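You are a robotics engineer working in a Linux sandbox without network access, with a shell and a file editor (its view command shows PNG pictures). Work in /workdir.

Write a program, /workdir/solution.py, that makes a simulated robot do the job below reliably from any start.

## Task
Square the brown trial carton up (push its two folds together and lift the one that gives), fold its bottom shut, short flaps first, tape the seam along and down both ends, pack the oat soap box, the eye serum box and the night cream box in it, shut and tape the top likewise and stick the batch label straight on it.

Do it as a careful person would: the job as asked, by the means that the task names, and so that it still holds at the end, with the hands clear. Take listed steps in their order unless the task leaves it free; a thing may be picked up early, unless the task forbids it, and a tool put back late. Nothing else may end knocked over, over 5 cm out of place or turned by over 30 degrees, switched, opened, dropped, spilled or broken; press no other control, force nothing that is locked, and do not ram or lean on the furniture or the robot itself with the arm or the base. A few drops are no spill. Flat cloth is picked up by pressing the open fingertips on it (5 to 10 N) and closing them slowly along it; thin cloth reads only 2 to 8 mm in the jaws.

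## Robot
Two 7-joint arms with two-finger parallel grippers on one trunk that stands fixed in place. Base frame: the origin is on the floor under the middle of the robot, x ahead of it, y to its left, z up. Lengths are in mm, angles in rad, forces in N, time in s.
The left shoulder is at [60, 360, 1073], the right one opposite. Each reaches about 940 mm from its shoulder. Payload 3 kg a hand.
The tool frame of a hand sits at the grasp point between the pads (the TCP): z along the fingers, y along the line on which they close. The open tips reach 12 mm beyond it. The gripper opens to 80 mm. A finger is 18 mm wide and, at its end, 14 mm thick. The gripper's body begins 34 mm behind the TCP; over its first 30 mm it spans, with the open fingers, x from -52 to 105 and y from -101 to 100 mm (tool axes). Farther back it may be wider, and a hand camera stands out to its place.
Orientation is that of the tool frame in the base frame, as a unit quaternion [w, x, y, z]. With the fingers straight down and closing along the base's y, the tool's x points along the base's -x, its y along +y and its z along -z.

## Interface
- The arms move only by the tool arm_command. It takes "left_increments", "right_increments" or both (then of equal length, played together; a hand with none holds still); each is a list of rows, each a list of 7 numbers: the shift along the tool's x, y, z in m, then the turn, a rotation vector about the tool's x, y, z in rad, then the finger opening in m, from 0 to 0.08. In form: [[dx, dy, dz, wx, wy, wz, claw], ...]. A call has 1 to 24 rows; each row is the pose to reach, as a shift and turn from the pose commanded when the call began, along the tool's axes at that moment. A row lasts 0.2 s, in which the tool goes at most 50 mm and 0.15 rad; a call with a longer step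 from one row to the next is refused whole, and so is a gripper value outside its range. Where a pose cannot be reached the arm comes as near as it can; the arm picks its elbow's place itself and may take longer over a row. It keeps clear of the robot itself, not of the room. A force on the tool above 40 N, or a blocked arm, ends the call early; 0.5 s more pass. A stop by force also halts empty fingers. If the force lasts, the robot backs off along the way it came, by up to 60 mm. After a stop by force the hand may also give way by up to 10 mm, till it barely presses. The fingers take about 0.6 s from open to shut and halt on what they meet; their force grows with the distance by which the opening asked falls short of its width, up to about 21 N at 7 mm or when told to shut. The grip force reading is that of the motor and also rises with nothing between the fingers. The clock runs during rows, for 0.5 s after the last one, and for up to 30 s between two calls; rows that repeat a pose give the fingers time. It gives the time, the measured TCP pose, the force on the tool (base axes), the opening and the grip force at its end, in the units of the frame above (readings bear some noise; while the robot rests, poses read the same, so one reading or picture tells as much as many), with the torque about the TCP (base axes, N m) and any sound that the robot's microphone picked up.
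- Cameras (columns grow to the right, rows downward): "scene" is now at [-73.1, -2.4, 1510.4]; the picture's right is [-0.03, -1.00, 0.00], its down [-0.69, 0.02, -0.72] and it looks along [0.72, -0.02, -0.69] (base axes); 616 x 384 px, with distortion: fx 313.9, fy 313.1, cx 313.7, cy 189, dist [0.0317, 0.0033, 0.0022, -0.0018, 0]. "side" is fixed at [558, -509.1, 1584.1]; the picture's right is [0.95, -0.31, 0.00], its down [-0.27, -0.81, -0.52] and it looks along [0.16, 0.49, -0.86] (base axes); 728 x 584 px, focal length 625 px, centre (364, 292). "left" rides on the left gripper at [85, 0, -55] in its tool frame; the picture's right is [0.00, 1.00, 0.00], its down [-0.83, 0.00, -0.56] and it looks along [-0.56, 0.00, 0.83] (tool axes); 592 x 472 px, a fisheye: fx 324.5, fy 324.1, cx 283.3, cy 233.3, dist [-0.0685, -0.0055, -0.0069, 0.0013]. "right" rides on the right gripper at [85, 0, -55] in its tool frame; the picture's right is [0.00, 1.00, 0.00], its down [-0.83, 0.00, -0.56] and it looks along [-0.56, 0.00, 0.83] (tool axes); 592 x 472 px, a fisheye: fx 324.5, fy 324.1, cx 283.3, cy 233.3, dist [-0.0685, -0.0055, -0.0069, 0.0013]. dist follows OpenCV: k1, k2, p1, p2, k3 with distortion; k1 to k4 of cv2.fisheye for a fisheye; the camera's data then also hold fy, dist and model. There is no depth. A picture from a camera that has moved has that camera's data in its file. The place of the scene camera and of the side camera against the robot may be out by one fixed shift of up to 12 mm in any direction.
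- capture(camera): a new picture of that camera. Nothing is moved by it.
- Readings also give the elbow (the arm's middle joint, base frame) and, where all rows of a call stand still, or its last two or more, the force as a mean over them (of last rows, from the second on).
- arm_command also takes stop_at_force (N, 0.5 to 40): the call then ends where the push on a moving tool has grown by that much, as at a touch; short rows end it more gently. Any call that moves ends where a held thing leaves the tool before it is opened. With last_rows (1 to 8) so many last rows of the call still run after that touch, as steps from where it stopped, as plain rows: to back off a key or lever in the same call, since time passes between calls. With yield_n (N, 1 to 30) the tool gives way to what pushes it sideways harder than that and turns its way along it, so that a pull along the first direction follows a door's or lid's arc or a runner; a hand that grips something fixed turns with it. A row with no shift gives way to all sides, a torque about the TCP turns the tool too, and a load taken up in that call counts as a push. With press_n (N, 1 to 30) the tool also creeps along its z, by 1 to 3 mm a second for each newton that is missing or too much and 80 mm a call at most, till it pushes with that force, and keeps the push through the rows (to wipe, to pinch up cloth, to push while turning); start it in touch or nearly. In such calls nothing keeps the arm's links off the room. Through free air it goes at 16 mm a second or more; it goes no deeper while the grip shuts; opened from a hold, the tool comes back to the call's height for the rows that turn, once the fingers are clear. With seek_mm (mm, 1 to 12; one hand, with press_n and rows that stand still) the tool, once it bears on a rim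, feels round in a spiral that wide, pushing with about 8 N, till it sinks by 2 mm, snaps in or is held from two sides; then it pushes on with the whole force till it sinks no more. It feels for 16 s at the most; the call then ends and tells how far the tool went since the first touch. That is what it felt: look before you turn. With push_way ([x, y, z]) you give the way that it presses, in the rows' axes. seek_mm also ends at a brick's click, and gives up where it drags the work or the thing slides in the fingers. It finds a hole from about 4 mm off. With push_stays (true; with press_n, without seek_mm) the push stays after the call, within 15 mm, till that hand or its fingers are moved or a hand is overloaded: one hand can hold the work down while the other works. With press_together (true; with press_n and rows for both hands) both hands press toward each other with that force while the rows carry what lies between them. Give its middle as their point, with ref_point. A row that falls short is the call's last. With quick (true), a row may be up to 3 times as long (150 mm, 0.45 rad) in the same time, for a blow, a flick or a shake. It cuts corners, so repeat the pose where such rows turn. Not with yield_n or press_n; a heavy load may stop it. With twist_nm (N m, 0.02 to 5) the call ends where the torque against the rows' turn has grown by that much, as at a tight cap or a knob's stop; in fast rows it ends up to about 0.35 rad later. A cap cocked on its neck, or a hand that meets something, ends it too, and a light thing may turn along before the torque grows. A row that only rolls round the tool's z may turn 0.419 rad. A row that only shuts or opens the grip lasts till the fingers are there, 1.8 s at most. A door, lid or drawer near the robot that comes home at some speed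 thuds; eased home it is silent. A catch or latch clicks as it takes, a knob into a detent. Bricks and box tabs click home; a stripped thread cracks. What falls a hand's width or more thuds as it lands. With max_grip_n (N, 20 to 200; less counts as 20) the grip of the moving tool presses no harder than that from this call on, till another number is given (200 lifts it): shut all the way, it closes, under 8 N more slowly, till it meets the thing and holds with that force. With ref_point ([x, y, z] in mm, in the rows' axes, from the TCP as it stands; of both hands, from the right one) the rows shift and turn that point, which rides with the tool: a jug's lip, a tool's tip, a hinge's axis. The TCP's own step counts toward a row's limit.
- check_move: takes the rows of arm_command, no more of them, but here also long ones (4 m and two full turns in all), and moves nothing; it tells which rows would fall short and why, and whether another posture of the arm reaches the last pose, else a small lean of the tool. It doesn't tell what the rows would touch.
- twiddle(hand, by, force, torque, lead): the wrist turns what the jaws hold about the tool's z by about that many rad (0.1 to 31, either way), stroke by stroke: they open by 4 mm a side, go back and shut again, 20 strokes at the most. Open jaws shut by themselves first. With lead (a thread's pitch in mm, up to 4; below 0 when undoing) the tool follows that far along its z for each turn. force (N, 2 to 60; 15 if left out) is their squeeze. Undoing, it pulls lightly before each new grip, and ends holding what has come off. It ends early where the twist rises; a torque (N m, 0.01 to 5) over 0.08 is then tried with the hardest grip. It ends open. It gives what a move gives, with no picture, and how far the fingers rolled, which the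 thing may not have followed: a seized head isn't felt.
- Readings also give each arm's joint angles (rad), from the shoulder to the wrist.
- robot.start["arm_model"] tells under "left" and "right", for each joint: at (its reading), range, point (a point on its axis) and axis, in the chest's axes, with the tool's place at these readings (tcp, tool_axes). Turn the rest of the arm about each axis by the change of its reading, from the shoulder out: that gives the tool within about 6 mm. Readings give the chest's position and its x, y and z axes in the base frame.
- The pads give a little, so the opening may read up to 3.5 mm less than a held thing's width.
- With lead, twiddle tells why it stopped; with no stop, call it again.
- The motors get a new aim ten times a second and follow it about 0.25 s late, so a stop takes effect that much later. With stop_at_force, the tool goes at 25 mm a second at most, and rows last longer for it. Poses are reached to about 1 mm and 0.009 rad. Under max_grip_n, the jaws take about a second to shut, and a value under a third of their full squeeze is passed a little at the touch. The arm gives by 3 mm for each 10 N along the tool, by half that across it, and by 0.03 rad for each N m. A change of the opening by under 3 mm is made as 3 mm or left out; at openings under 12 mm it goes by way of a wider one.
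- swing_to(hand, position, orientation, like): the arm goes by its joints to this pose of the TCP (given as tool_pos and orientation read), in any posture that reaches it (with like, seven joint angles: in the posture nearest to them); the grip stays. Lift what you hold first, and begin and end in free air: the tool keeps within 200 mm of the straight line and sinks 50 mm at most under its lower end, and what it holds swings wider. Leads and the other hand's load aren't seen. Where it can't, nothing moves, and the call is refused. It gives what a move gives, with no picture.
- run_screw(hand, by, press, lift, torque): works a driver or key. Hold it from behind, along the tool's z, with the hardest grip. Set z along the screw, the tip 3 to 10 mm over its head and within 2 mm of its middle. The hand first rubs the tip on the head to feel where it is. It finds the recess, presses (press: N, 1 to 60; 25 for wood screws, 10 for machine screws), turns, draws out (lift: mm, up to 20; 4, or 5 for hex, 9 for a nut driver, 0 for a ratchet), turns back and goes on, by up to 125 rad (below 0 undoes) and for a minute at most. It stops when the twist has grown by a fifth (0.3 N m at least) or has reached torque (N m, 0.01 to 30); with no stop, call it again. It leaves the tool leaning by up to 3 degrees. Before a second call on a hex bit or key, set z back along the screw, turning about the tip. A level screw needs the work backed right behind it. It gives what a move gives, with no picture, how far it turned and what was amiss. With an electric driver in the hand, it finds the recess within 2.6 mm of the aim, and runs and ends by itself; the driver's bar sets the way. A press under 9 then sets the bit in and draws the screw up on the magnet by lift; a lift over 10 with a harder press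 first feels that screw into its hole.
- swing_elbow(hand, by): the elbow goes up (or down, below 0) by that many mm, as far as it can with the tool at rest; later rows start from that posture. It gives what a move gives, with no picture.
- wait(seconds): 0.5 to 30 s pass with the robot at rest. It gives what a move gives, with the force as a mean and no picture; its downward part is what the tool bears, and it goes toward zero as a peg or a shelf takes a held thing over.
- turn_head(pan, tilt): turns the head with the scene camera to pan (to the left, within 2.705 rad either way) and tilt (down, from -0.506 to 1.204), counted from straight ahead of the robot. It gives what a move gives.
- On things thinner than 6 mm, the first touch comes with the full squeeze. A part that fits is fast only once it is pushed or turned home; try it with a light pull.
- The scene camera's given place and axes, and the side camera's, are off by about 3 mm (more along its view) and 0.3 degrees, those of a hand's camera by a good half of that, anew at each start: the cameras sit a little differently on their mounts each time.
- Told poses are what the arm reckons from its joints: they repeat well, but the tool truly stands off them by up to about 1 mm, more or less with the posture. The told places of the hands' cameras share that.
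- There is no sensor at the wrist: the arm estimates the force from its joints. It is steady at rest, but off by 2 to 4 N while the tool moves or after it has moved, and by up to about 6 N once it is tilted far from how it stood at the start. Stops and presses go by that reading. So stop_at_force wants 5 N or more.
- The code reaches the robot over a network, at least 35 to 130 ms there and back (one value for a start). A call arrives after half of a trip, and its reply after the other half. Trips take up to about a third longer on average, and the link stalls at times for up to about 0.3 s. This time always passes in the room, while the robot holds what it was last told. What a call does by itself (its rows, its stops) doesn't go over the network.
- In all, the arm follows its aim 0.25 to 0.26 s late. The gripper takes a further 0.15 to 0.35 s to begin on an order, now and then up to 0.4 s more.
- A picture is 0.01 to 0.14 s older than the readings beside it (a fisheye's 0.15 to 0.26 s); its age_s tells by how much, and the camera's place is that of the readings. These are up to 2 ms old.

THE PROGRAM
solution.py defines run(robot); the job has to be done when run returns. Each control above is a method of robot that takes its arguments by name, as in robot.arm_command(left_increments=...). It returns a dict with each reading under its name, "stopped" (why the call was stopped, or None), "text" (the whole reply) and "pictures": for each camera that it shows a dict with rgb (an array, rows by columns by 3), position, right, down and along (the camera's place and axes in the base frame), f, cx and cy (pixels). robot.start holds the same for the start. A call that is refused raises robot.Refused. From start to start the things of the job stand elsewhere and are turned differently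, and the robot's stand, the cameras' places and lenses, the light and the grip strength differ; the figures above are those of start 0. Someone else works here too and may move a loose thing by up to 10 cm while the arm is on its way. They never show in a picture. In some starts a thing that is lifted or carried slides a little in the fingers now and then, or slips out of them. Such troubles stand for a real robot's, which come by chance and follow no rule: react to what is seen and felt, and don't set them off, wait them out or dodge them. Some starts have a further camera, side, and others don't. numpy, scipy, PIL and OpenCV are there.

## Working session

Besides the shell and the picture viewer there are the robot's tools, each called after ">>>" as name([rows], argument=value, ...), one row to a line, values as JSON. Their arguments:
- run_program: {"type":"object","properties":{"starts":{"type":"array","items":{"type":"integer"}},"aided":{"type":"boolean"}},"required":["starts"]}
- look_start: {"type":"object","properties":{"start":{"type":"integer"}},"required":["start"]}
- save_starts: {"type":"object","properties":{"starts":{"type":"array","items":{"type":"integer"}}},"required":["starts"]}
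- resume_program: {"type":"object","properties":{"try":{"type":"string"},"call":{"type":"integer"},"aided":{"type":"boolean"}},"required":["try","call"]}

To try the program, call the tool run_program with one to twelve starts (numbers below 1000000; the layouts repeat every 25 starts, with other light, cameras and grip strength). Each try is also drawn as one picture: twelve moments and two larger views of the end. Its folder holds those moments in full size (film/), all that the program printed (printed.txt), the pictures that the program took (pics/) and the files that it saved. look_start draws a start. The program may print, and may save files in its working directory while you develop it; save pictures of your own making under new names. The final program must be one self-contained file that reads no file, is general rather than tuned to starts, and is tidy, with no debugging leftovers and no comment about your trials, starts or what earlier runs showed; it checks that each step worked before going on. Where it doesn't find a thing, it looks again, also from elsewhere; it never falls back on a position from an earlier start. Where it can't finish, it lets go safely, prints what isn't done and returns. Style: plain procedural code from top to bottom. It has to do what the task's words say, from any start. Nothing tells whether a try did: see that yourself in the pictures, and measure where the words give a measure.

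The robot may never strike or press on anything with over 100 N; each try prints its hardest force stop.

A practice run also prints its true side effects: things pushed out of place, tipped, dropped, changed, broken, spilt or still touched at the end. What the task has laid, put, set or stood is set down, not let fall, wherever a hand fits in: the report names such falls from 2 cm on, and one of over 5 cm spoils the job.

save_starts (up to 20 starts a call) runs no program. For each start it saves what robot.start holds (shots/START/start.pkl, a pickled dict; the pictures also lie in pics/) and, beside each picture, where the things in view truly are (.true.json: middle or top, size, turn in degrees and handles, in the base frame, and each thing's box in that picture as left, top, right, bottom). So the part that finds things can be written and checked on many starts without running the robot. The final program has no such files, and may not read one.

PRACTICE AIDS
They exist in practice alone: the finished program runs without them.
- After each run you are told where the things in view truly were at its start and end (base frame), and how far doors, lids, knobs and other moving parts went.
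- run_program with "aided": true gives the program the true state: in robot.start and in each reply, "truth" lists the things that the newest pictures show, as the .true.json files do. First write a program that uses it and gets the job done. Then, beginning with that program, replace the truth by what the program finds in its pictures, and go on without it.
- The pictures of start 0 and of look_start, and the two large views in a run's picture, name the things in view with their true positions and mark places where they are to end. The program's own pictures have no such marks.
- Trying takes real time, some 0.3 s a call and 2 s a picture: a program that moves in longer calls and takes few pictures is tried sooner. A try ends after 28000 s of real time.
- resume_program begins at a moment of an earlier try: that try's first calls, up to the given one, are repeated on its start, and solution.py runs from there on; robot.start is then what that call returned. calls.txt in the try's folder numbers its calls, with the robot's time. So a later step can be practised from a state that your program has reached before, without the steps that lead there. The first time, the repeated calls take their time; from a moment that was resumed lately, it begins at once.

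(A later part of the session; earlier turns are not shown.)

View /workdir/runs/072_start7/film.png

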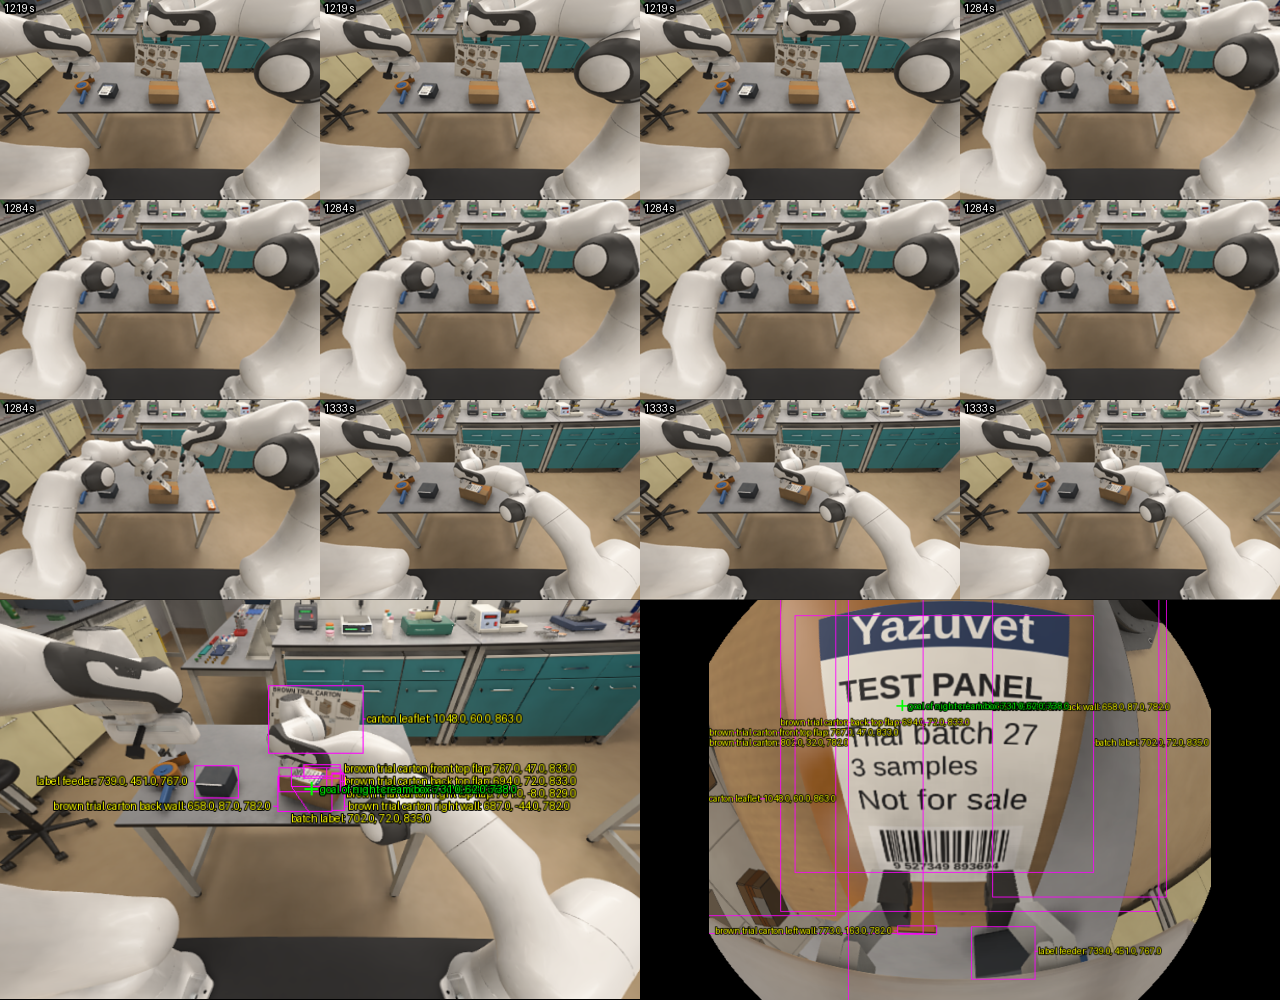

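```bash
cd /workdir/src; wc -l *.py; cat a_motion.py
```

```text
  277 a_motion.py
   52 arms.py
  328 b_vision.py
  149 c_boxes.py
  384 d_erect.py
  245 e_tape.py
    9 ed.py
   51 f_pack.py
  101 g_label.py
   21 mk.py
   33 off.py
   91 overlay.py
   67 z_run.py
 1808 total
"""Erects, tapes, packs, shuts and labels a carton with two arms.

Lengths are in mm and angles in degrees, in the base frame. A pose is (position, rotation matrix).
A step that cannot be finished raises RuntimeError; run() then lets go and says what is left.
"""
import itertools
import re

import cv2
import numpy as np
from scipy.spatial.transform import Rotation

HANDS = ("left", "right")
X, Y, UP = np.eye(3)
TABLE = 730.0
TIP = 12.6                        # from the TCP to the ends of the fingers
LENGTH, WIDTH = 223.0, 153.0      # the carton, from the middle of a wall to that of the opposite one
WALL, FLAP, CARD = 101.0, 75.0, 3.0
END = (LENGTH + CARD) / 2         # from its middle to the outside of an end wall
FLAT = 372.0                      # the flat carton, from fold to fold
FEEDER_TOP = TABLE + 75
ROLLER = np.array([-191.5, -32.5, -16.4])      # the middle of the tape gun's roller, in the axes of the hand that holds it
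SAG = 1.5                         # how far the gun's weight turns that hand when the gun is level
LEG = 46.0                        # how far the tape runs down each end wall
LABEL_OUT = 33.0                  # from the seam to the middle of the label
BOXES = {"oat soap box": ("orange", (80.0, 52.0, 30.0)),
         "eye serum box": ("teal", (100.0, 34.0, 34.0)),
         "night cream box": ("purple", (52.0, 52.0, 40.0))}
# How a box is packed: its side of the seam, how far from the seam its middle and the TCP go, the tilt of the hand
# and the height at which its foot is let go.
STOWED = {"oat soap box": (1, 32.0, 24.0, -30.0, TABLE + 4),
          "night cream box": (-1, 45.0, 28.0, -27.0, TABLE + 9),
          "eye serum box": (1, 20.0, 20.0, -30.0, TABLE + 43)}
PARKED = {"oat soap box": 65.0, "night cream box": 155.0, "eye serum box": 255.0}      # from the table's front edge
SLANT = 38.0                           # the azimuth of the seam while the flaps are folded and taped
BOTTOM_UP, UPRIGHT = 907.5, 834.0      # the height of the long flaps' hinges as the carton stands
OPEN, SPREAD, FOLDED, SHUT = (0, 0), (-41, 0), (44, 90), (90, 90)      # how far the long and short flaps are bent in
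ELBOW_OUT = [-1.9, 0.83, 1.97, 2.27, -0.77, 1.36, 0.45]      # joint angles of an arm at rest
ELBOW_UP = [-0.15, -0.24, 0.0, 2.32, 0.0, 1.07, -0.15]

S = {}                            # the robot, its last reply, the poses and openings last asked, what is known


# ---------------------------------------------------------------- geometry

def vec(*numbers):
    return np.array(numbers, float)


def unit(v):
    return np.asarray(v, float) / np.linalg.norm(v)


def sin(degrees):
    return np.sin(np.radians(degrees))


def cos(degrees):
    return np.cos(np.radians(degrees))


def wrap(degrees, period=360.0):
    return (degrees + period / 2) % period - period / 2


def heading(degrees):
    return vec(cos(degrees), sin(degrees), 0)


def azimuth(v):
    return np.degrees(np.arctan2(v[1], v[0]))


def level(p, z):
    return vec(p[0], p[1], z)


def turned(axis, degrees):
    return Rotation.from_rotvec(unit(axis) * np.radians(degrees)).as_matrix()


def axes(z, x):
    """Tool orientation with the fingers along z and the camera on the side of x."""
    z = unit(z)
    x = unit(x - z * np.dot(x, z))
    return np.column_stack([x, np.cross(z, x), z])


def facing(way, tilt=0.0):
    """Fingers down and the camera toward the azimuth way; the wrist leans that way by tilt."""
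    return axes(-UP * cos(tilt) - heading(way) * sin(tilt), heading(way))


def by_tip(p, r):
    """The pose that has the ends of the fingers at p."""
    return p - TIP * r[:, 2], r


def shoulder(hand):
    return S["chest"] + vec(60, 360 if hand == "left" else -360, 0)


def in_reach(hand, pose):
    back = shoulder(hand) - (pose[0] - 207 * pose[1][:, 2])
    along = back @ pose[1][:, 2]
    return np.hypot(along, np.sqrt(back @ back - along ** 2) - 88) < 703


def roll_of(hand, pose):
    """How far the wrist is rolled from the middle of its range."""
    lean = Rotation.align_vectors([-UP], [pose[1][:, 2]])[0].as_matrix()
    middle = azimuth(pose[0] - shoulder(hand)) + (135 if hand == "left" else 225)
    return wrap(azimuth(lean @ pose[1][:, 0]) - middle), middle, Rotation.from_matrix(lean.T).as_rotvec()


def can_take(hand, pose):
    return in_reach(hand, pose) and abs(roll_of(hand, pose)[0]) < 155


def drawn_back(pose, by):
    return pose[0] - by * pose[1][:, 2], pose[1]


def drawn_in(hand, pose):
    """The pose itself, or the first one toward the shoulder, at the same height, that the arm reaches."""
    while not in_reach(hand, pose):
        pose = pose[0] + 5 * unit((shoulder(hand) - pose[0]) * [1, 1, 0]), pose[1]
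    return pose


def lattice(x0, x1, y0, y1, z0, z1):
    lines = [np.linspace(a, b, 2 + int(abs(b - a) / 14)) for a, b in ((x0, x1), (y0, y1), (z0, z1))]
    return np.stack(np.meshgrid(*lines), -1).reshape(-1, 3)


def hand_points(pose, opening):
    """Points that fill a hand: its body, the block behind it, the camera, the flange and the fingers."""
    parts = [(-20, 20, -101, 101, -105, -34), (-53, -30, -16, 16, -82, -44), (76, 111, -13, 13, -80, -48),
             (-44, 44, -44, 44, -150, -110)]
    for side in (-1, 1):
        parts += [(-9, 9, side * opening / 2, side * (opening / 2 + 14), -8, TIP),
                  (-9, 9, side * opening / 2, side * (opening / 2 + 27), -34, -15)]
    return pose[0] + np.vstack([lattice(*part) for part in parts]) @ pose[1].T


def room(points, blocks):
    """How far points stay from upright blocks, each given as (middle of its foot, azimuth, size)."""
    return min([(np.abs((points - p - UP * size[2] / 2) @ turned(UP, yaw)) - vec(*size) / 2).max(1).min()
                for p, yaw, size in blocks], default=np.inf)


# ---------------------------------------------------------------- moving

def measured(hand):
    w, x, y, z = S["last"][hand + "_orientation"]
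    return vec(*S["last"][hand + "_tool_pos"]), Rotation.from_quat([x, y, z, w]).as_matrix()


def force(hand):
    return vec(*S["last"][hand + "_wrist_force"])


def gap(hand):
    return S["last"][hand + "_finger_gap"]


def need(good, trouble):
    if not good:
        raise RuntimeError(trouble)


def blend(a, b, t):
    turn = Rotation.from_matrix(a[1].T @ b[1]).as_rotvec()
    return a[0] + (b[0] - a[0]) * t, a[1] @ Rotation.from_rotvec(turn * t).as_matrix()


def rows_for(paths, step, turn):
    """Cuts each hand's list of poses into the same number of short steps."""
    dense = {hand: [] for hand in paths}
    at = {hand: S["aim"][hand] for hand in paths}
    for k in range(max(map(len, paths.values()))):
        goal = {hand: path[min(k, len(path) - 1)] for hand, path in paths.items()}
        count = max(max(np.linalg.norm(goal[hand][0] - at[hand][0]) / step,
                        Rotation.from_matrix(at[hand][1].T @ goal[hand][1]).magnitude() / turn) for hand in paths)
        count = max(1, int(np.ceil(count - 1e-6)))
        for hand in paths:
            dense[hand] += [blend(at[hand], goal[hand], (i + 1) / count) for i in range(count)]
        at = goal
    return dense


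def attempt(paths, step=40.0, turn=0.13, claw=None, **options):
    """Moves hands through lists of poses, in step with each other. Returns why they stopped early, or None."""
    if claw is not None:
        S["claw"].update({hand: float(np.clip(claw, 0, 80)) for hand in paths})
    dense = rows_for(paths, step, turn)
    for first in range(0, len(next(iter(dense.values()))), 24):
        part = {hand: [S["aim"][hand]] + poses[first:first + 24] for hand, poses in dense.items()}
        rows = {hand + "_increments": [
            [*map(float, poses[0][1].T @ (p - poses[0][0]) / 1000),
             *map(float, Rotation.from_matrix(poses[0][1].T @ r).as_rotvec()), S["claw"][hand] / 1000]
            for p, r in poses[1:]] for hand, poses in part.items()}
        S["last"] = S["robot"].arm_command(**rows, **options)
        S["sounds"] += re.findall(r"\w+", " ".join(re.findall(r"heard:(.*)", S["last"]["text"])))
        why = S["last"]["stopped"] or ("out of reach" if "out of reach" in S["last"]["text"] else None)
        for hand, poses in part.items():
            if why and "lies on the row's line" in why:
                row = int(re.search(r"row (\d+)", why).group(1))
                near = poses[max(0, row - 3):row + 1]
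                fine = [blend(a, b, t) for a, b in zip(near, near[1:]) for t in np.linspace(0, 1, 41)]
                S["aim"][hand] = min(fine, key=lambda pose: np.linalg.norm(pose[0] - measured(hand)[0]))
            else:
                S["aim"][hand] = measured(hand) if why or "press_n" in options else poses[-1]
        if why:
            for hand in HANDS:
                if hand not in paths and "force" in why:
                    S["aim"][hand] = measured(hand)
            return why
    return None


def follow(paths, **options):
    why = attempt(paths, **options)
    need(why is None, f"a move was stopped ({why})")


def move(hand, p=None, r=None, **options):
    aim = S["aim"][hand]
    follow({hand: [(aim[0] if p is None else p, aim[1] if r is None else r)]}, **options)


def shift(hand, by, **options):
    move(hand, S["aim"][hand][0] + by, **options)


def both(pairs, **options):
    """Moves the two hands through a list of (left pose, right pose)."""
    follow({"left": [pair[0] for pair in pairs], "right": [pair[1] for pair in pairs]}, **options)


def feel(hand, p, newtons=6.0):
    """Moves slowly toward p. Tells whether the hand met something on the way."""
    why = attempt({hand: [(p, S["aim"][hand][1])]}, step=5, stop_at_force=newtons)
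    need(why is None or "force" in why, f"a move was stopped ({why})")
    return why is not None


def pause(seconds):
    S["last"] = S["robot"].wait(seconds=seconds)


def route(hand, pose, height):
    """Poses that lead up to a height, across and down to a pose, rolling the wrist the way that it can go."""
    start = S["aim"][hand]
    ends = [(level(p, max(p[2], height)), r) for p, r in (start, pose)]
    (roll0, middle0, lean0), (roll1, middle1, lean1) = roll_of(hand, ends[0]), roll_of(hand, ends[1])
    way0, way1 = middle0 + roll0, middle1 + roll1
    across = [(ends[0][0] + (ends[1][0] - ends[0][0]) * t,
               Rotation.from_rotvec(lean0 + (lean1 - lean0) * t).as_matrix() @ facing(way0 + (way1 - way0) * t))
              for t in (0.25, 0.5, 0.75)]
    return [*[drawn_in(hand, stop) for stop in (ends[0], *across, ends[1])], pose]


def travel(hand, pose, height, **options):
    follow({hand: route(hand, pose, height)}, **options)


def travel_both(pair, height, **options):
    follow({hand: route(hand, pose, height) for hand, pose in zip(HANDS, pair)}, **options)


def rest(*hands, posture=ELBOW_UP):
    """Takes hands out of the way and brings their arms back to the same posture each time."""
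    poses = {hand: (vec(520, 430 if hand == "left" else -430, 1080), facing(180)) for hand in hands}
    follow({hand: route(hand, pose, 1050) for hand, pose in poses.items()})
    for hand, (p, _) in poses.items():
        S["last"] = S["robot"].swing_to(hand=hand, position=p.tolist(), orientation=[0.0, 0.0, 1.0, 0.0], like=posture)
```

```bash
cd /workdir/src; cat g_label.py z_run.py; cat mk.py overlay.py
```

```text
# ---------------------------------------------------------------- the label

def pointing(p, way, pitch):
    """The pose that has the pads one above the other, sloping down by pitch toward an azimuth.

    The fingers come in slantwise from the left, since the wrist cannot bend straight ahead.
    """
    return p, axes(heading(way) * cos(pitch) - UP * sin(pitch), heading(way - 90)) @ turned(Y, 28)


def take_label():
    """Pinches the label's free end and peels it off the feeder."""
    p, yaw = find_label()
    p, yaw = locate_label(look_from("left", level(p, 1050))) or (p, yaw)

    def at(back, up):
        return pointing(p - (53 + back) * heading(yaw) + up * UP, yaw, 35)
    rest("left")
    travel("left", at(40, 60), 930, claw=24, turn=0.1)
    follow({"left": [at(25, 10)]}, step=15)
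    follow({"left": [at(10, 6), at(0, 1)]}, step=4)
    move("left", *at(0, 11), claw=0)
    show("shut", "left")  #DEV
    follow({"left": [at(2, 16), at(6, 24), at(11, 48), at(16, 78)]}, step=4)
    follow({"left": [at(16, 150)]}, step=12)
    S["held"]["left"] = "label"


def label_in_hand():
    """By what angle the label hangs askew in the left hand and how far aside it is held; None if it does not show."""
    p, yaw = S["aim"]["left"][0], S["carton"][1]
    down = -heading(yaw) * cos(55) - UP * sin(55)
    picture = look_from("right", p + 60 * down + 260 * np.cross(heading(yaw + 90), down), yaw + 180, 21)
    print(true("batch label"), p)  #DEV
    view = chart(picture, p + 58 * down, heading(yaw + 90), down, (70, 34), 1.0)
    rows = [(24 + k, (cells[0] + cells[-1]) / 2 - 70) for k, cells in enumerate(map(np.flatnonzero, tinted(view, "white")))
            if len(cells) and 68 < cells[-1] - cells[0] < 86]
    if len(rows) < 40:
        return None
    slope, aside = np.polyfit(*zip(*rows), 1)
    print("    label in hand", len(rows), np.degrees(np.arctan(slope)), aside)  #DEV
    return np.degrees(np.arctan(slope)), aside


def dab(along, across, top, tilt=0.0):
    """Presses the right fingertips on the top of the carton."""
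    p, r = by_tip(on_carton(along, across, top + 9 * sin(tilt)), facing(S["carton"][1] + 180, tilt))
    move("right", p + 12 * UP, r, step=20)
    need(feel("right", p - 8 * UP, 7), "the top of the carton was not met")


def lay_label(top):
    """Rolls the label down on the near long flap, from its hanging end on, and holds it there while letting go."""
    def at(lift, up=0.0, askew=0.0, aside=0.0):
        p, r = pointing(on_carton(-29 + 76 * cos(lift), LABEL_OUT - aside, top + 25 + 76 * sin(lift) + up), S["carton"][1] + 180, 45)
        return p, r @ turned(Y, -askew)
    if not S["held"]["left"]:
        take_label()
    find_carton(top - 1.5, SHUT)
    rest("right")
    travel("left", at(53, 30), 975, step=25, turn=0.08)
    pause(1.5)
    hanging = label_in_hand()
    hanging = hanging or (0, 0)  #DEV
    if hanging is None:
        S["held"]["left"] = None
    need(hanging, "the label is not in the hand")
    follow({"left": [at(53, 30, *hanging), at(53, 0, *hanging)]}, step=6)
    follow({"left": [at(lift, 0, *hanging) for lift in range(52, -1, -4)]}, step=4)
    show("laid", "left")  #DEV
    travel("right", by_tip(on_carton(-75, LABEL_OUT, top + 40), facing(S["carton"][1] + 180, 25)), 930, claw=36)
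    dab(-38, LABEL_OUT, top, 25)
    move("left", claw=12)
    S["held"]["left"] = None
    follow({"left": [drawn_back(S["aim"]["left"], 35)]}, step=4)
    follow({"left": [drawn_back(S["aim"]["left"], 100)]})
    shift("right", 60 * UP, step=20)
    rest("left")


def label_on_carton(top):
    """The label's place along and across the seam, and the angle between its length and the seam."""
    find_carton(top - 1.5, SHUT)
    middle, yaw = S["carton"]
    found = label_in(chart(snapshot("right"), level(middle, top), X, Y, (95, 130), 1.0), yaw + 180)
    need(found, "the label does not lie flat on the carton")
    return *((found[0] - middle) @ turned(UP, yaw))[:2], wrap(found[1] - yaw, 180)


def press_label(top):
    """Presses the label down from end to end."""
    along, across, _ = label_on_carton(top)
    travel("right", by_tip(on_carton(along - 46, across, top + 30), facing(S["carton"][1] + 180)), 930, claw=30)
    for more in range(-46, 47, 23):
        dab(along + more, across, top)
        shift("right", 12 * UP)
    along, across, askew = label_on_carton(top)
    print("    label", along, across, askew)  #DEV
    need(abs(askew) < 5 and abs(across) < 44 and abs(along) < 50, "the label does not lie straight on the carton")


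# ---------------------------------------------------------------- the job

def begin(robot):
    S.update(robot=robot, last=robot.start, chest=vec(*robot.start["chest position"]), sounds=[], boxes={}, clear=940.0)
    S.update({"camera error": np.zeros(3), "held": dict.fromkeys(HANDS)})
    S["aim"] = {hand: measured(hand) for hand in HANDS}
    S["claw"] = {hand: gap(hand) for hand in HANDS}


def stand_back():
    """Lets go of the carton, puts back the gun or a box that a hand carries and takes the hands out of the way."""
    if S["held"]["left"] == "gun" and gap("left") < 15:
        S["held"]["left"] = None
    if S["held"]["right"] and not holds_box(S["held"]["right"][0]):
        S["held"]["right"] = None
    for hand in HANDS:
        p, r = S["aim"][hand]
        if not S["held"][hand]:
            attempt({hand: [(p, r)]}, claw=max(S["claw"][hand], 16))
        p = p - 25 * r[:, 2] * (r[2, 2] > -0.5 and not S["held"][hand])
        attempt({hand: [(p, r), (level(p, max(p[2] + 70, 1010)), r)]}, step=15)
    if S["held"]["left"] == "gun":
        lay_gun_down()
    if S["held"]["right"]:
        name, (p, r) = S["held"]["right"]
        travel("right", (p + 40 * UP, r), 975, step=25)
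        feel("right", p)
        release_box(name)
    rest(*HANDS)


def persist(step, *values):
    """Does a step; where it fails, the hands stand back and it is begun again, three times in all."""
    for tries_left in (2, 1, 0):
        try:
            return step(*values)
        except (RuntimeError, S["robot"].Refused) as trouble:
            print("    TROUBLE", step.__name__, trouble)  #DEV
            if not tries_left or STRICT:
                raise
            stand_back()


def steps():
    return [("find the table", survey), ("set the boxes aside", park_boxes), ("square the carton", square_carton),
            ("turn it bottom up", turn_bottom_up), ("open out its bottom", open_out, BOTTOM_UP),
            ("fold the bottom shut", fold_flaps, BOTTOM_UP), ("tape the bottom", tape_shut, BOTTOM_UP),
            ("slide the carton clear", slide_shut_carton, BOTTOM_UP), ("turn it upright", turn_upright),
            ("open out its top", open_out, UPRIGHT), *[(f"pack the {name}", pack, name) for name in STOWED],
            ("fold the top shut", fold_flaps, UPRIGHT), ("tape the top", tape_shut, UPRIGHT),
            ("slide the carton clear", slide_shut_carton, UPRIGHT), ("lay the label on", lay_label, UPRIGHT + 1.5),
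            ("press the label down", press_label, UPRIGHT + 1.5), ("put the tape gun back", return_gun),
            ("take the hands clear", rest, *HANDS)]


def run(robot):
    begin(robot)
    go_on(0)


def go_on(first, last=99):
    for k, (what, step, *values) in list(enumerate(steps()))[first:last]:
        mark(f"s{k}"); print(f"STEP {k} {what} @{D['n']} t={S['last']['time_s']:.0f}")  #DEV
        persist(step, *values)
STRICT = True; DROP = False  #DEV
#!/usr/bin/env python3
"""mk.py final | mk.py dev [CODE] [RUN MARK[#k]] ; env PEEK=0 turns dev pictures off"""
import sys, glob, pickle, base64, re, os, py_compile
parts = sorted(glob.glob('/workdir/src/[a-z]_*.py'))
text = "".join(open(p).read() for p in parts)
if sys.argv[1] == 'final':
    text = "".join(l for l in text.splitlines(True) if not l.rstrip().endswith('#DEV'))
else:
    code = sys.argv[2] if len(sys.argv) > 2 else ""
    saved = None
    if len(sys.argv) > 3:
        folder = glob.glob(f'/workdir/runs/{sys.argv[3]}*')[0]
        side, marks, _ = pickle.load(open(glob.glob(folder + '/**/state.pkl', recursive=True)[0], 'rb'))
        name, _, k = sys.argv[4].partition('#')
        m = [m for m in marks if m[0] == name][int(k or 0)]
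        saved = base64.b64encode(pickle.dumps((m[1], side, m[2]))).decode()
        print("resume", os.path.basename(folder), "call", m[1])
    trace = open('/workdir/src/trace.txt').read().split()
    text += f"\nSAVED = {saved!r}\nCODE = {code!r}\nTRACE = {trace!r}\nPEEK = {os.environ.get('PEEK', '1') == '1'}\n" + open('/workdir/src/overlay.py').read()
open('/workdir/solution.py', 'w').write(text)
py_compile.compile('/workdir/solution.py', doraise=True)


# ================= DEV OVERLAY =================
import pickle, base64, copy, zlib, traceback, time as _time, sys as _sys
np.set_printoptions(precision=1, suppress=True, linewidth=200)
D = {"n": 0, "marks": [], "T": {}, "depth": 0}
class Proxy:
    def __init__(self, robot): self._r = robot; self.start = robot.start; self.Refused = robot.Refused
    def __getattr__(self, name):
        f = getattr(self._r, name)
        def call(**k):
            r = f(**k)
            D["n"] += 1
            if name == "capture":
                T = r.get("truth") or []
                if isinstance(T, dict): T = T["things"]
                D["new"] = {t["name"].replace("brown trial carton", "").strip() or "C": t for t in T}
                D["T"].update(D["new"])
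                D.setdefault("truths", []).append((D["n"], k["camera"], D["new"]))
            else:
                open("joints.txt", "a").write(f"{D['n']} {name} " + " | ".join(f"{np.array(r[h + '_tool_pos'])} {np.round(np.degrees(r[h + '_joint angles'])).astype(int)} {np.round(r[h + '_elbow']).astype(int)}" for h in HANDS) + "\n")
                for l in r["text"].split("\n"):
                    if l.startswith("heard") and "rip" not in l: print("   **", D["n"], l[:100])
                if r.get("stopped") and "changed by as much" not in r["stopped"]: print("   !!", D["n"], r["stopped"][:150])
                if "out of reach" in r["text"]: print("   !!", D["n"], [l[:200] for l in r["text"].split("\n") if "out of reach" in l])
            return r
        return call
def mark(name):
    D["marks"].append((name, D["n"], zlib.compress(pickle.dumps({k: v for k, v in S.items() if k not in ("robot", "last")}))))
def traced(name):
    f = globals()[name]
    def g(*a, **k):
        mark(name); print("  " * D["depth"] + f"> {name} @{D['n']} t={S['last']['time_s']:.0f}")
        D["depth"] += 1
        try: return f(*a, **k)
        finally: D["depth"] -= 1
    globals()[name] = g
def show(tag="", hands=HANDS):
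    for h in ([hands] if isinstance(hands, str) else hands):
        p, R = measured(h)
        print(f"    [{tag}] @{D['n']} {h[0]} {p} e{p - S['aim'][h][0]} F{force(h)} g{gap(h)}")
def roller():
    m, yaw = S["carton"]; A = turned(UP, yaw)
    f = lambda pose: (pose[0] + pose[1] @ ROLLER - level(m, 0)) @ A
    p, R = measured('left'); rot = Rotation.from_matrix(S['aim']['left'][1].T @ R).as_rotvec()[2] / 0.03
    print(f"    roller @{D['n']} {f(measured('left'))} e {f(measured('left')) - f(S['aim']['left'])} F {(force('left') @ A)[[0, 2]]} M {vec(*S['last']['left_moment']) @ R[:, 2]:.2f} T {rot:.2f} g{gap('left')} R {(force('right') @ A)[[0, 2]]} {' '.join(S['sounds'])}")
def gun_in_hand():
    S["robot"].capture(camera="scene")
    t = D["new"].get("blue tape gun"); p, R = measured("left")
    print("        gun in hand", t and (vec(*t["centre"]) - p) @ R, t and [(vec(*h) - p) @ R for h in t.get("handles", [])])
def peek(tag="", *cams):
    if not PEEK: return
    for cam in cams or (("side",) if D.get("side") else ("scene",)):
        if cam != "side" or D.get("side"): S["robot"].capture(camera=cam)
    said(tag)
def said(tag=""):
    d = D.get("new", {})
    short = lambda n: "".join(w[0] for w in n.split()[:2])
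    text = " ".join(f"{short(n)}={t['now']:.0f}" for n, t in sorted(d.items()) if "now" in t)
    for a, b in (("left wall", "right wall"),):
        if a in d and b in d:
            p, q = np.array(d[a]["centre"]), np.array(d[b]["centre"]); text += f" | mid {(p + q) / 2} az {azimuth(p - q):.1f}"
    text += "".join(f" | {n} {t.get('centre', t.get('top'))} y{t['yaw']:.0f} t{t.get('tilt')}" for n, t in d.items() if n in ("C", "inside"))
    if d: print(f"    T {tag} @{D['n']}", text)
def true(name):
    t = D.get("new", {}).get(name)
    return t and (t.get("centre"), t.get("yaw"), t.get("tilt"))
for _n in TRACE: 
    if _n in globals(): traced(_n)
_run = run
def run(robot):
    t0 = _time.time()
    out = _sys.stdout; _sys.stdout = open("log.txt", "w", buffering=1)
    robot = Proxy(robot)
    D["side"] = "side" in robot.start.get("pictures", {})
    try:
        if SAVED:
            D["n"], D["side"], blob = pickle.loads(base64.b64decode(SAVED))
            S.update(pickle.loads(zlib.decompress(blob))); S.update(robot=robot, last=robot.start)
            if "left_tool_pos" not in S["last"]: pause(0.5)
        elif CODE: begin(robot)
        if CODE: exec(CODE, globals())
        else: _run(robot)
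    except Exception:
        print("DEV EXC", D["n"], "".join(traceback.format_exc().splitlines(True)[-7:]))
    finally:
        mark("end")
        pickle.dump((D["side"], D["marks"], D.get("truths")), open("state.pkl", "wb"))
        print(f"END @{D['n']} t={S['last'].get('time_s')} real={_time.time() - t0:.0f}")
        _sys.stdout.close(); _sys.stdout = out
        print("".join(l[:200] for l in open("log.txt").readlines()[-2:]))
```

```bash
cd /workdir/src; cat b_vision.py
```

```text
# ---------------------------------------------------------------- seeing

def project(picture, points):
    """Pixel places (column, row) of points, and whether they lie in the picture."""
    d = points - picture["position"]
    x, y, z = d @ picture["right"], d @ picture["down"], d @ picture["along"]
    k = picture.get("dist", np.zeros(5))
    if picture.get("model") == "fisheye":
        r = np.maximum(np.hypot(x, y), 1e-9)
        a = np.minimum(np.arctan2(r, z), 1.4)
        scale = a * (1 + k[0] * a**2 + k[1] * a**4 + k[2] * a**6 + k[3] * a**8) / r
        u, v = x * scale, y * scale
        clear = (a < 0.93) & (v < 0.24)      # inside the lens's circle and above the hand's own fingers
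    else:
        x, y = np.clip(x / np.maximum(z, 1e-3), -3, 3), np.clip(y / np.maximum(z, 1e-3), -3, 3)
        r2 = x * x + y * y
        scale = 1 + k[0] * r2 + k[1] * r2**2 + k[4] * r2**3
        u = x * scale + 2 * k[2] * x * y + k[3] * (r2 + 2 * x * x)
        v = y * scale + k[2] * (r2 + 2 * y * y) + 2 * k[3] * x * y
        clear = z > 0
    column, row = picture["f"] * u + picture["cx"], picture.get("fy", picture["f"]) * v + picture["cy"]
    rows, columns = picture["rgb"].shape[:2]
    return column, row, clear & (column >= 1) & (column < columns - 2) & (row >= 1) & (row < rows - 2)


def colours_at(picture, points):
    column, row, seen = project(picture, points)
    return cv2.remap(picture["rgb"], column.astype(np.float32), row.astype(np.float32), cv2.INTER_LINEAR), seen


def snapshot(camera):
    """A new picture, with the colour that the grey table has in it."""
    if camera != "scene":
        pause(0.5)
    picture = dict(S["robot"].capture(camera=camera)["pictures"][camera])
    if camera == "right":
        picture["position"] = picture["position"] - S["aim"]["right"][1] @ S["camera error"]
    return with_grey(picture)


def with_grey(picture):
    xs, ys = np.meshgrid(np.arange(610, 900, 4.0), np.arange(-550, 850, 4.0))
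    rgb, seen = colours_at(picture, np.dstack([xs, ys, np.full_like(xs, TABLE)]))
    rgb = rgb[seen & (rgb.min(2) > 70)].astype(float)
    tint = 1 - rgb.min(1) / rgb.max(1)
    dull = rgb[tint <= np.percentile(tint, 10) + 0.08] if len(rgb) > 200 else np.full((1, 3), 150.0)
    picture["grey"] = np.median(dull, axis=0)
    return picture


def chart(picture, origin, across, along, size, grain):
    """The picture redrawn on a plane round origin: columns run across, rows along, grain mm to a cell."""
    us, vs = [np.arange(-half, half + grain / 2, grain) for half in size]
    points = origin + us[None, :, None] * across + vs[:, None, None] * along
    rgb, seen = colours_at(picture, points)
    rgb = (cv2.GaussianBlur(rgb.astype(np.float32), (0, 0), 0.8) + 4) / (picture["grey"] + 4)
    return {"eye": vec(*picture["position"]), "points": points, "seen": seen, "grain": grain, "across": across,
            "along": along, "light": rgb.mean(2), "red": np.log(rgb[..., 0] / rgb[..., 1]),
            "yellow": np.log(rgb[..., 1] / rgb[..., 2])}


def from_above(picture, middle, size, grain, z=TABLE):
    """A chart of the level plane z, round the place where middle shows against that plane."""
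    eye = vec(*picture["position"])
    return chart(picture, eye + (middle - eye) * (z - eye[2]) / (middle[2] - eye[2]), X, Y, size, grain)


def tinted(view, colour):
    red, yellow, lit = view["red"], view["yellow"], view["seen"] & (view["light"] > 0.16)
    return lit & {"brown": (red * 0.5 + yellow * 0.87 > 0.22) & (yellow > 0.15) & (red > 0.05),
                  "orange": (red > 0.2) & (red - 0.5 * yellow > 0.1) & (yellow > 0.08),
                  "teal": (red < -0.2) & (yellow > 0.3 * red),
                  "purple": (yellow < -0.17) & (red > 0.06),
                  "blue": (yellow < -0.12) & (red < -0.07) & (yellow < 0.45 * red),
                  "pale": (np.hypot(red, yellow) > 0.09) & (view["light"] > 1.05),
                  "grey": np.hypot(red, yellow) < 0.15,
                  "white": (np.hypot(red, yellow) < 0.2) & (view["light"] > 1.2)}[colour]


def patches(view, mask, join=0.0, least=100.0):
    """The parts of a mask, largest first; those less than join apart count as one."""
    mask = cv2.morphologyEx(mask.astype(np.uint8), cv2.MORPH_OPEN, np.ones((2, 2), np.uint8))
    size = 2 * int(join / view["grain"] / 2) + 1
    count, labels = cv2.connectedComponents(
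        cv2.dilate(mask, cv2.getStructuringElement(cv2.MORPH_ELLIPSE, (size, size))))
    areas = np.bincount(labels[mask > 0], minlength=count) * view["grain"] ** 2
    return [(labels == k) & (mask > 0) for k in np.argsort(-areas) if k and areas[k] >= least]


def filled(mask):
    """The convex outline of a mask, filled."""
    hull = cv2.convexHull(cv2.findNonZero(mask.astype(np.uint8)))
    return cv2.fillConvexPoly(np.zeros(mask.shape, np.uint8), hull, 1) > 0


def raised(view, point, z):
    """Where the line of sight through a point of a chart passes the height z."""
    return view["eye"] + (point - view["eye"]) * (z - view["eye"][2]) / (point[2] - view["eye"][2])


def shadow(view, parts):
    """The cells of a chart that convex parts, each given by its corners, would hide."""
    eye, corner = view["eye"], view["points"][0, 0]
    normal = np.cross(view["across"], view["along"])
    image = np.zeros(view["seen"].shape, np.uint8)
    for part in parts:
        d = part - eye
        d = eye - corner + d * ((corner - eye) @ normal / (d @ normal))[:, None]
        cells = np.clip(np.column_stack([d @ view["across"], d @ view["along"]]) / view["grain"], -9000, 9000)
        cv2.fillConvexPoly(image, cv2.convexHull(np.round(cells * 16).astype(np.int32)), 255, cv2.LINE_AA, 4)
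    return cv2.erode(image, np.ones((3, 3), np.uint8)) / np.float32(510) + image / np.float32(510)


def fit(view, mask, trusted, shape, guess, blurs=(12, 5, 2)):
    """The numbers for which shape(*numbers) best covers a mask, and the share of the two that then agrees."""
    numbers, target = vec(*guess), mask.astype(np.float32)
    for blur in blurs:
        def misfit(values):
            return cv2.GaussianBlur((shadow(view, shape(*values)) - target) * trusted, (0, 0),
                                    blur / view["grain"])[::2, ::2].ravel()
        for _ in range(8):
            now = misfit(numbers)
            slopes = np.column_stack([(misfit(numbers + d) - now) / 0.7 for d in 0.7 * np.eye(len(numbers))])
            change = -np.linalg.solve(slopes.T @ slopes + 1e-3 * np.eye(len(numbers)), slopes.T @ now)
            numbers += change / max(1.0, np.abs(change).max() / (2 * blur))
            if np.abs(change).max() < 0.04 * blur:
                break
    drawn = shadow(view, shape(*numbers)) > 0.5
    return numbers, (drawn & mask & trusted).sum() / max(1, ((drawn | mask) & trusted).sum())


def block(x, y, yaw, size, bottom=TABLE):
    """The corners of an upright block."""
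    return np.array([vec(x, y, bottom + c * size[2]) + heading(yaw) * a * size[0] + heading(yaw + 90) * b * size[1]
                     for a in (-0.5, 0.5) for b in (-0.5, 0.5) for c in (0, 1)])


def over_table(view, margin=8.0):
    points = view["points"]
    return view["seen"] & (points[..., 0] > S["front"] + margin) & (points[..., 1] > S["edge"] + margin)


def look_down(hand, p, height, way=180.0):
    """A picture of the hand's camera from above p, or from as near to there as the arm reaches."""
    travel(hand, drawn_in(hand, (level(p, height), facing(way))), height)
    return snapshot(hand)


def overview(picture):
    return chart(picture, vec(760, 150, TABLE), X, Y, (300, 800), 3.0)


def table_edges(picture):
    """The x of the table's front edge and the y of its right edge."""
    view = overview(picture)
    bare = tinted(view, "grey") & (view["light"] > 0.6)
    xs, ys = view["points"][0, :, 0], view["points"][:, 0, 1]
    rise = np.cumsum(bare[(ys > -330) & (ys < 620)].mean(0)[::-1] - 0.22)[::-1]
    front = xs[np.argmax(rise)]
    rise = np.cumsum(bare[ys < 0][:, (xs > front + 20) & (xs < front + 300)].mean(1)[::-1] - 0.4)[::-1]
    return front, ys[np.argmax(rise)]


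def spot_box(picture, name):
    """Roughly where a box lies, from a picture of the whole table; None if it does not show."""
    colour, size = BOXES[name]
    view = overview(picture)
    mask = tinted(view, colour) & over_table(view, -10) & (view["points"][..., 0] < 990)
    found = [raised(view, view["points"][part].mean(0), TABLE + 0.8 * size[2]) for part in patches(view, mask, 30, 400)]
    found = [p for p in found if p[1] < S["edge"] + 750]
    return found[0] if found else None


def locate_box(picture, name, near):
    """A box as (middle of its foot, azimuth of its length, size as it lies); None if it does not show in full."""
    colour, (length, width, height) = BOXES[name]
    view = from_above(picture, level(near, TABLE + height), (200, 200), 1.25)
    found = patches(view, tinted(view, colour) & over_table(view, -30), 36, 300)
    if not found:
        return None
    parts = cv2.connectedComponents((found[0] | tinted(view, "pale")).astype(np.uint8))[1]
    mask = filled(np.isin(parts, parts[found[0]]))
    middle = raised(view, view["points"][mask].mean(0), TABLE + height / 2)
    (_, _), (a, b), slant = cv2.minAreaRect(cv2.findNonZero(mask.astype(np.uint8)))
    tries = []
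    for size, doubt in (((length, width, height), 0.0), ((length, height, width), 0.03)):
        for more in (0, 45, 90, 135) if length == width else (90 * (a < b),):
            (x, y, yaw), share = fit(view, mask, view["seen"], lambda x, y, yaw: [block(x, y, yaw, size)],
                                     (*middle[:2], slant + more), (5, 2))
            if view["seen"][shadow(view, [block(x, y, yaw, size)]) > 0.5].mean() > 0.9:
                tries.append((share - doubt, (vec(x, y, TABLE), yaw, size)))
        if tries and max(share for share, _ in tries) > 0.9:
            break
    share, box = max(tries, key=lambda result: result[0], default=(0, None))
    return box if share > 0.8 else None


def carton_mask(view, near, within):
    """The brown patch that is the carton, with its holes and slits closed."""
    around = np.linalg.norm(view["points"][..., :2] - near[:2], axis=2) < within
    brown = (tinted(view, "brown") & over_table(view) & around).astype(np.uint8)
    size = 2 * int(4 / view["grain"]) + 1
    brown = cv2.morphologyEx(brown, cv2.MORPH_CLOSE, np.ones((size, size), np.uint8))
    found = patches(view, brown, 0, 8000)
    if not found:
        return None
    outline = cv2.findContours(found[0].astype(np.uint8), cv2.RETR_EXTERNAL, cv2.CHAIN_APPROX_SIMPLE)[0]
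    return cv2.drawContours(np.zeros(brown.shape, np.uint8), outline, -1, 1, -1) > 0


def locate_flat(picture):
    """The middle of the flat carton and the azimuth from its right fold to its left; None if it does not show."""
    view = overview(picture)
    mask = carton_mask(view, vec(720, S["edge"] + 550), 520)
    if mask is None:
        return None
    middle = view["points"][mask].mean(0)
    slant = wrap(cv2.minAreaRect(cv2.findNonZero(mask.astype(np.uint8)))[2], 90) + 90
    view = chart(picture, middle, X, Y, (230, 260), 2.0)
    mask = carton_mask(view, middle, 260)
    if mask is None:
        return None
    size = (FLAT, WALL + 2 * FLAP - 1, 8)
    (x, y, yaw), share = fit(view, mask, over_table(view), lambda x, y, yaw: [block(x, y, yaw, size)],
                             (*middle[:2], slant))
    return (vec(x, y, TABLE), yaw) if share > 0.9 else None


def look_from(hand, eye, way=0.0, tilt=-21.0):
    """A picture taken with the hand's camera at eye; by default it looks straight down."""
    r = facing(way, tilt)
    pose = drawn_in(hand, (eye - r @ vec(85, 0, -55), r))
    travel(hand, pose, max(pose[0][2] - 60, S["clear"]))
    return snapshot(hand)


def fit_carton(picture, corners, guess):
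    """Fits the outline of corners(x, y, ...) to that of the carton against the bare table, as fit() does."""
    view = chart(picture, vec(720, guess[1], TABLE), X, Y, (180, 380), 1.6)
    trusted = over_table(view, 14) & (view["points"][..., 0] < 872) & (view["points"][..., 1] > S["edge"] + 115)
    found = patches(view, tinted(view, "brown") & trusted, 8, 8000)
    if not found:
        return guess, 0.0
    mask = filled(found[0])
    middle = raised(view, view["points"][mask].mean(0), corners(*guess)[:, 2].max() - 20)
    start = guess[:2] if np.linalg.norm(middle[:2] - guess[:2]) < 45 else middle[:2]
    numbers, share = fit(view, mask, trusted, lambda *values: [corners(*values)], (*start, *guess[2:]), (24, 10, 4, 2))
    print("    fit", numbers, round(share, 3))  #DEV
    return numbers, share


def lying_tube(x, y, yaw, angle):
    """The corners of the open carton on its side, its end walls at an angle to the table."""
    lean = (WIDTH * cos(angle) / 2) * heading(yaw)
    bottom = block(x, y, yaw, (LENGTH + CARD - 1, WALL + 2 * FLAP - 4, 0))
    return np.vstack([bottom + lean, bottom - lean + UP * (WIDTH * sin(angle) + CARD)])


def lying_carton(x, y, yaw):
    """The corners of the carton on its side, with its bottom shut and its open top toward the robot."""
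    return block(*(vec(x, y, 0) + (FLAP - CARD) / 2 * heading(yaw + 90))[:2], yaw,
                 (LENGTH + CARD, WALL + FLAP + 1, WIDTH + CARD))


def standing_carton(x, y, yaw, hinge, long, short):
    """The corners of the carton on one end, with the long and short flaps at its other end bent in by these angles."""
    return np.vstack([block(x, y, yaw, (LENGTH + CARD, WIDTH + CARD, hinge - TABLE)),
                      block(x, y, yaw, (LENGTH - 1, WIDTH + CARD - 2 * FLAP * sin(long), 0), hinge + FLAP * cos(long)),
                      block(x, y, yaw, (LENGTH + CARD - 2 * FLAP * sin(short), WIDTH - 5, 0), hinge - 4 + FLAP * cos(short))])


def tape_shows(picture, middle, across, along, reach):
    """Whether a band on both sides of a line is redder than the card beside it, up to reach from the middle."""
    view = chart(picture, middle, across, along, (56, reach), 2.0)
    beside = np.median(np.hstack([view["red"][:, :9], view["red"][:, -9:]]), axis=1)
    bands = np.minimum(view["red"][:, 21:24].mean(1), view["red"][:, 33:36].mean(1))
    print(f"    tape seen {view['seen'].mean():.2f} min {(bands - beside).min():.2f} med {np.median(bands - beside):.2f}")  #DEV
    return np.mean(bands - beside > 0.05) > 0.92


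def blue_parts(x, y, yaw):
    """The corners of the tape gun's handle and hub; (x, y) is where the hand takes the handle."""
    hub = vec(x, y, TABLE + 55) + 88 * heading(yaw) + 25.5 * heading(yaw + 90)
    return [block(*(vec(x, y, 0) - 37 * heading(yaw))[:2], yaw, (127, 21, 30), TABLE + 16),
            np.array([hub + 36 * heading(way) for way in range(0, 360, 20)])]


def locate_gun(picture):
    """Where the tape gun's handle is to be taken, and its azimuth toward the roll; None if it does not show."""
    view = chart(picture, vec(750, S["edge"] + 900, TABLE + 50), X, Y, (260, 380), 1.25)
    mask = tinted(view, "blue")
    parts = [filled(part) for part in patches(view, mask, 4, 1500)[:4]]
    for hub, handle in itertools.permutations(parts, 2):
        p, q = view["points"][hub].mean(0), view["points"][handle].mean(0)
        stretch = [max(size) / min(size) for size in (cv2.minAreaRect(cv2.findNonZero(part.astype(np.uint8)))[1]
                                                      for part in (hub, handle))]
        if stretch[0] < 1.6 < stretch[1] and 100 < np.linalg.norm(p - q) < 160:
            yaw = azimuth(p - q) - 11.5
            (x, y, yaw), share = fit(view, hub | handle, view["seen"], blue_parts,
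                                     (*(q + 37 * heading(yaw))[:2], yaw), (5, 2))
            print("    gun", vec(x, y, yaw), round(share, 2), true("blue tape gun"))  #DEV
            if share > 0.6:
                return vec(x, y, TABLE), yaw
    return None


def label_in(view, way):
    """The middle of the label in a level chart and the azimuth of its blue end, which is roughly way; or None."""
    for part in patches(view, tinted(view, "white"), 0, 2000)[:4]:
        outline = cv2.findContours(part.astype(np.uint8), cv2.RETR_EXTERNAL, cv2.CHAIN_APPROX_SIMPLE)[0]
        solid = cv2.drawContours(np.zeros(part.shape, np.uint8), outline, -1, 1, -1)
        mask = cv2.morphologyEx(solid, cv2.MORPH_OPEN, cv2.getStructuringElement(cv2.MORPH_ELLIPSE, (13, 13))) > 0
        if mask.any():
            _, (a, b), slant = cv2.minAreaRect(cv2.findNonZero(mask.astype(np.uint8)))
            *middle, z = view["points"][filled(mask)].mean(0)
            (x, y, yaw), share = fit(view, filled(mask), view["seen"], lambda x, y, yaw: [block(x, y, yaw, (100, 76, 0), z)],
                                     (*middle, way + wrap(slant + 90 * (a < b) - way, 180)), (4, 2))
            print("    white", vec(x, y, yaw), round(share, 2), true("batch label"))  #DEV
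            if share > 0.85:
                return vec(x, y, z) + 7 * heading(yaw), yaw
    return None


def locate_label(picture):
    """The middle of the label on its feeder and the azimuth from its free end inward; None if it does not show."""
    return label_in(chart(picture, vec(700, S["edge"] + 870, FEEDER_TOP), X, Y, (220, 220), 1.0), 0.0)
```

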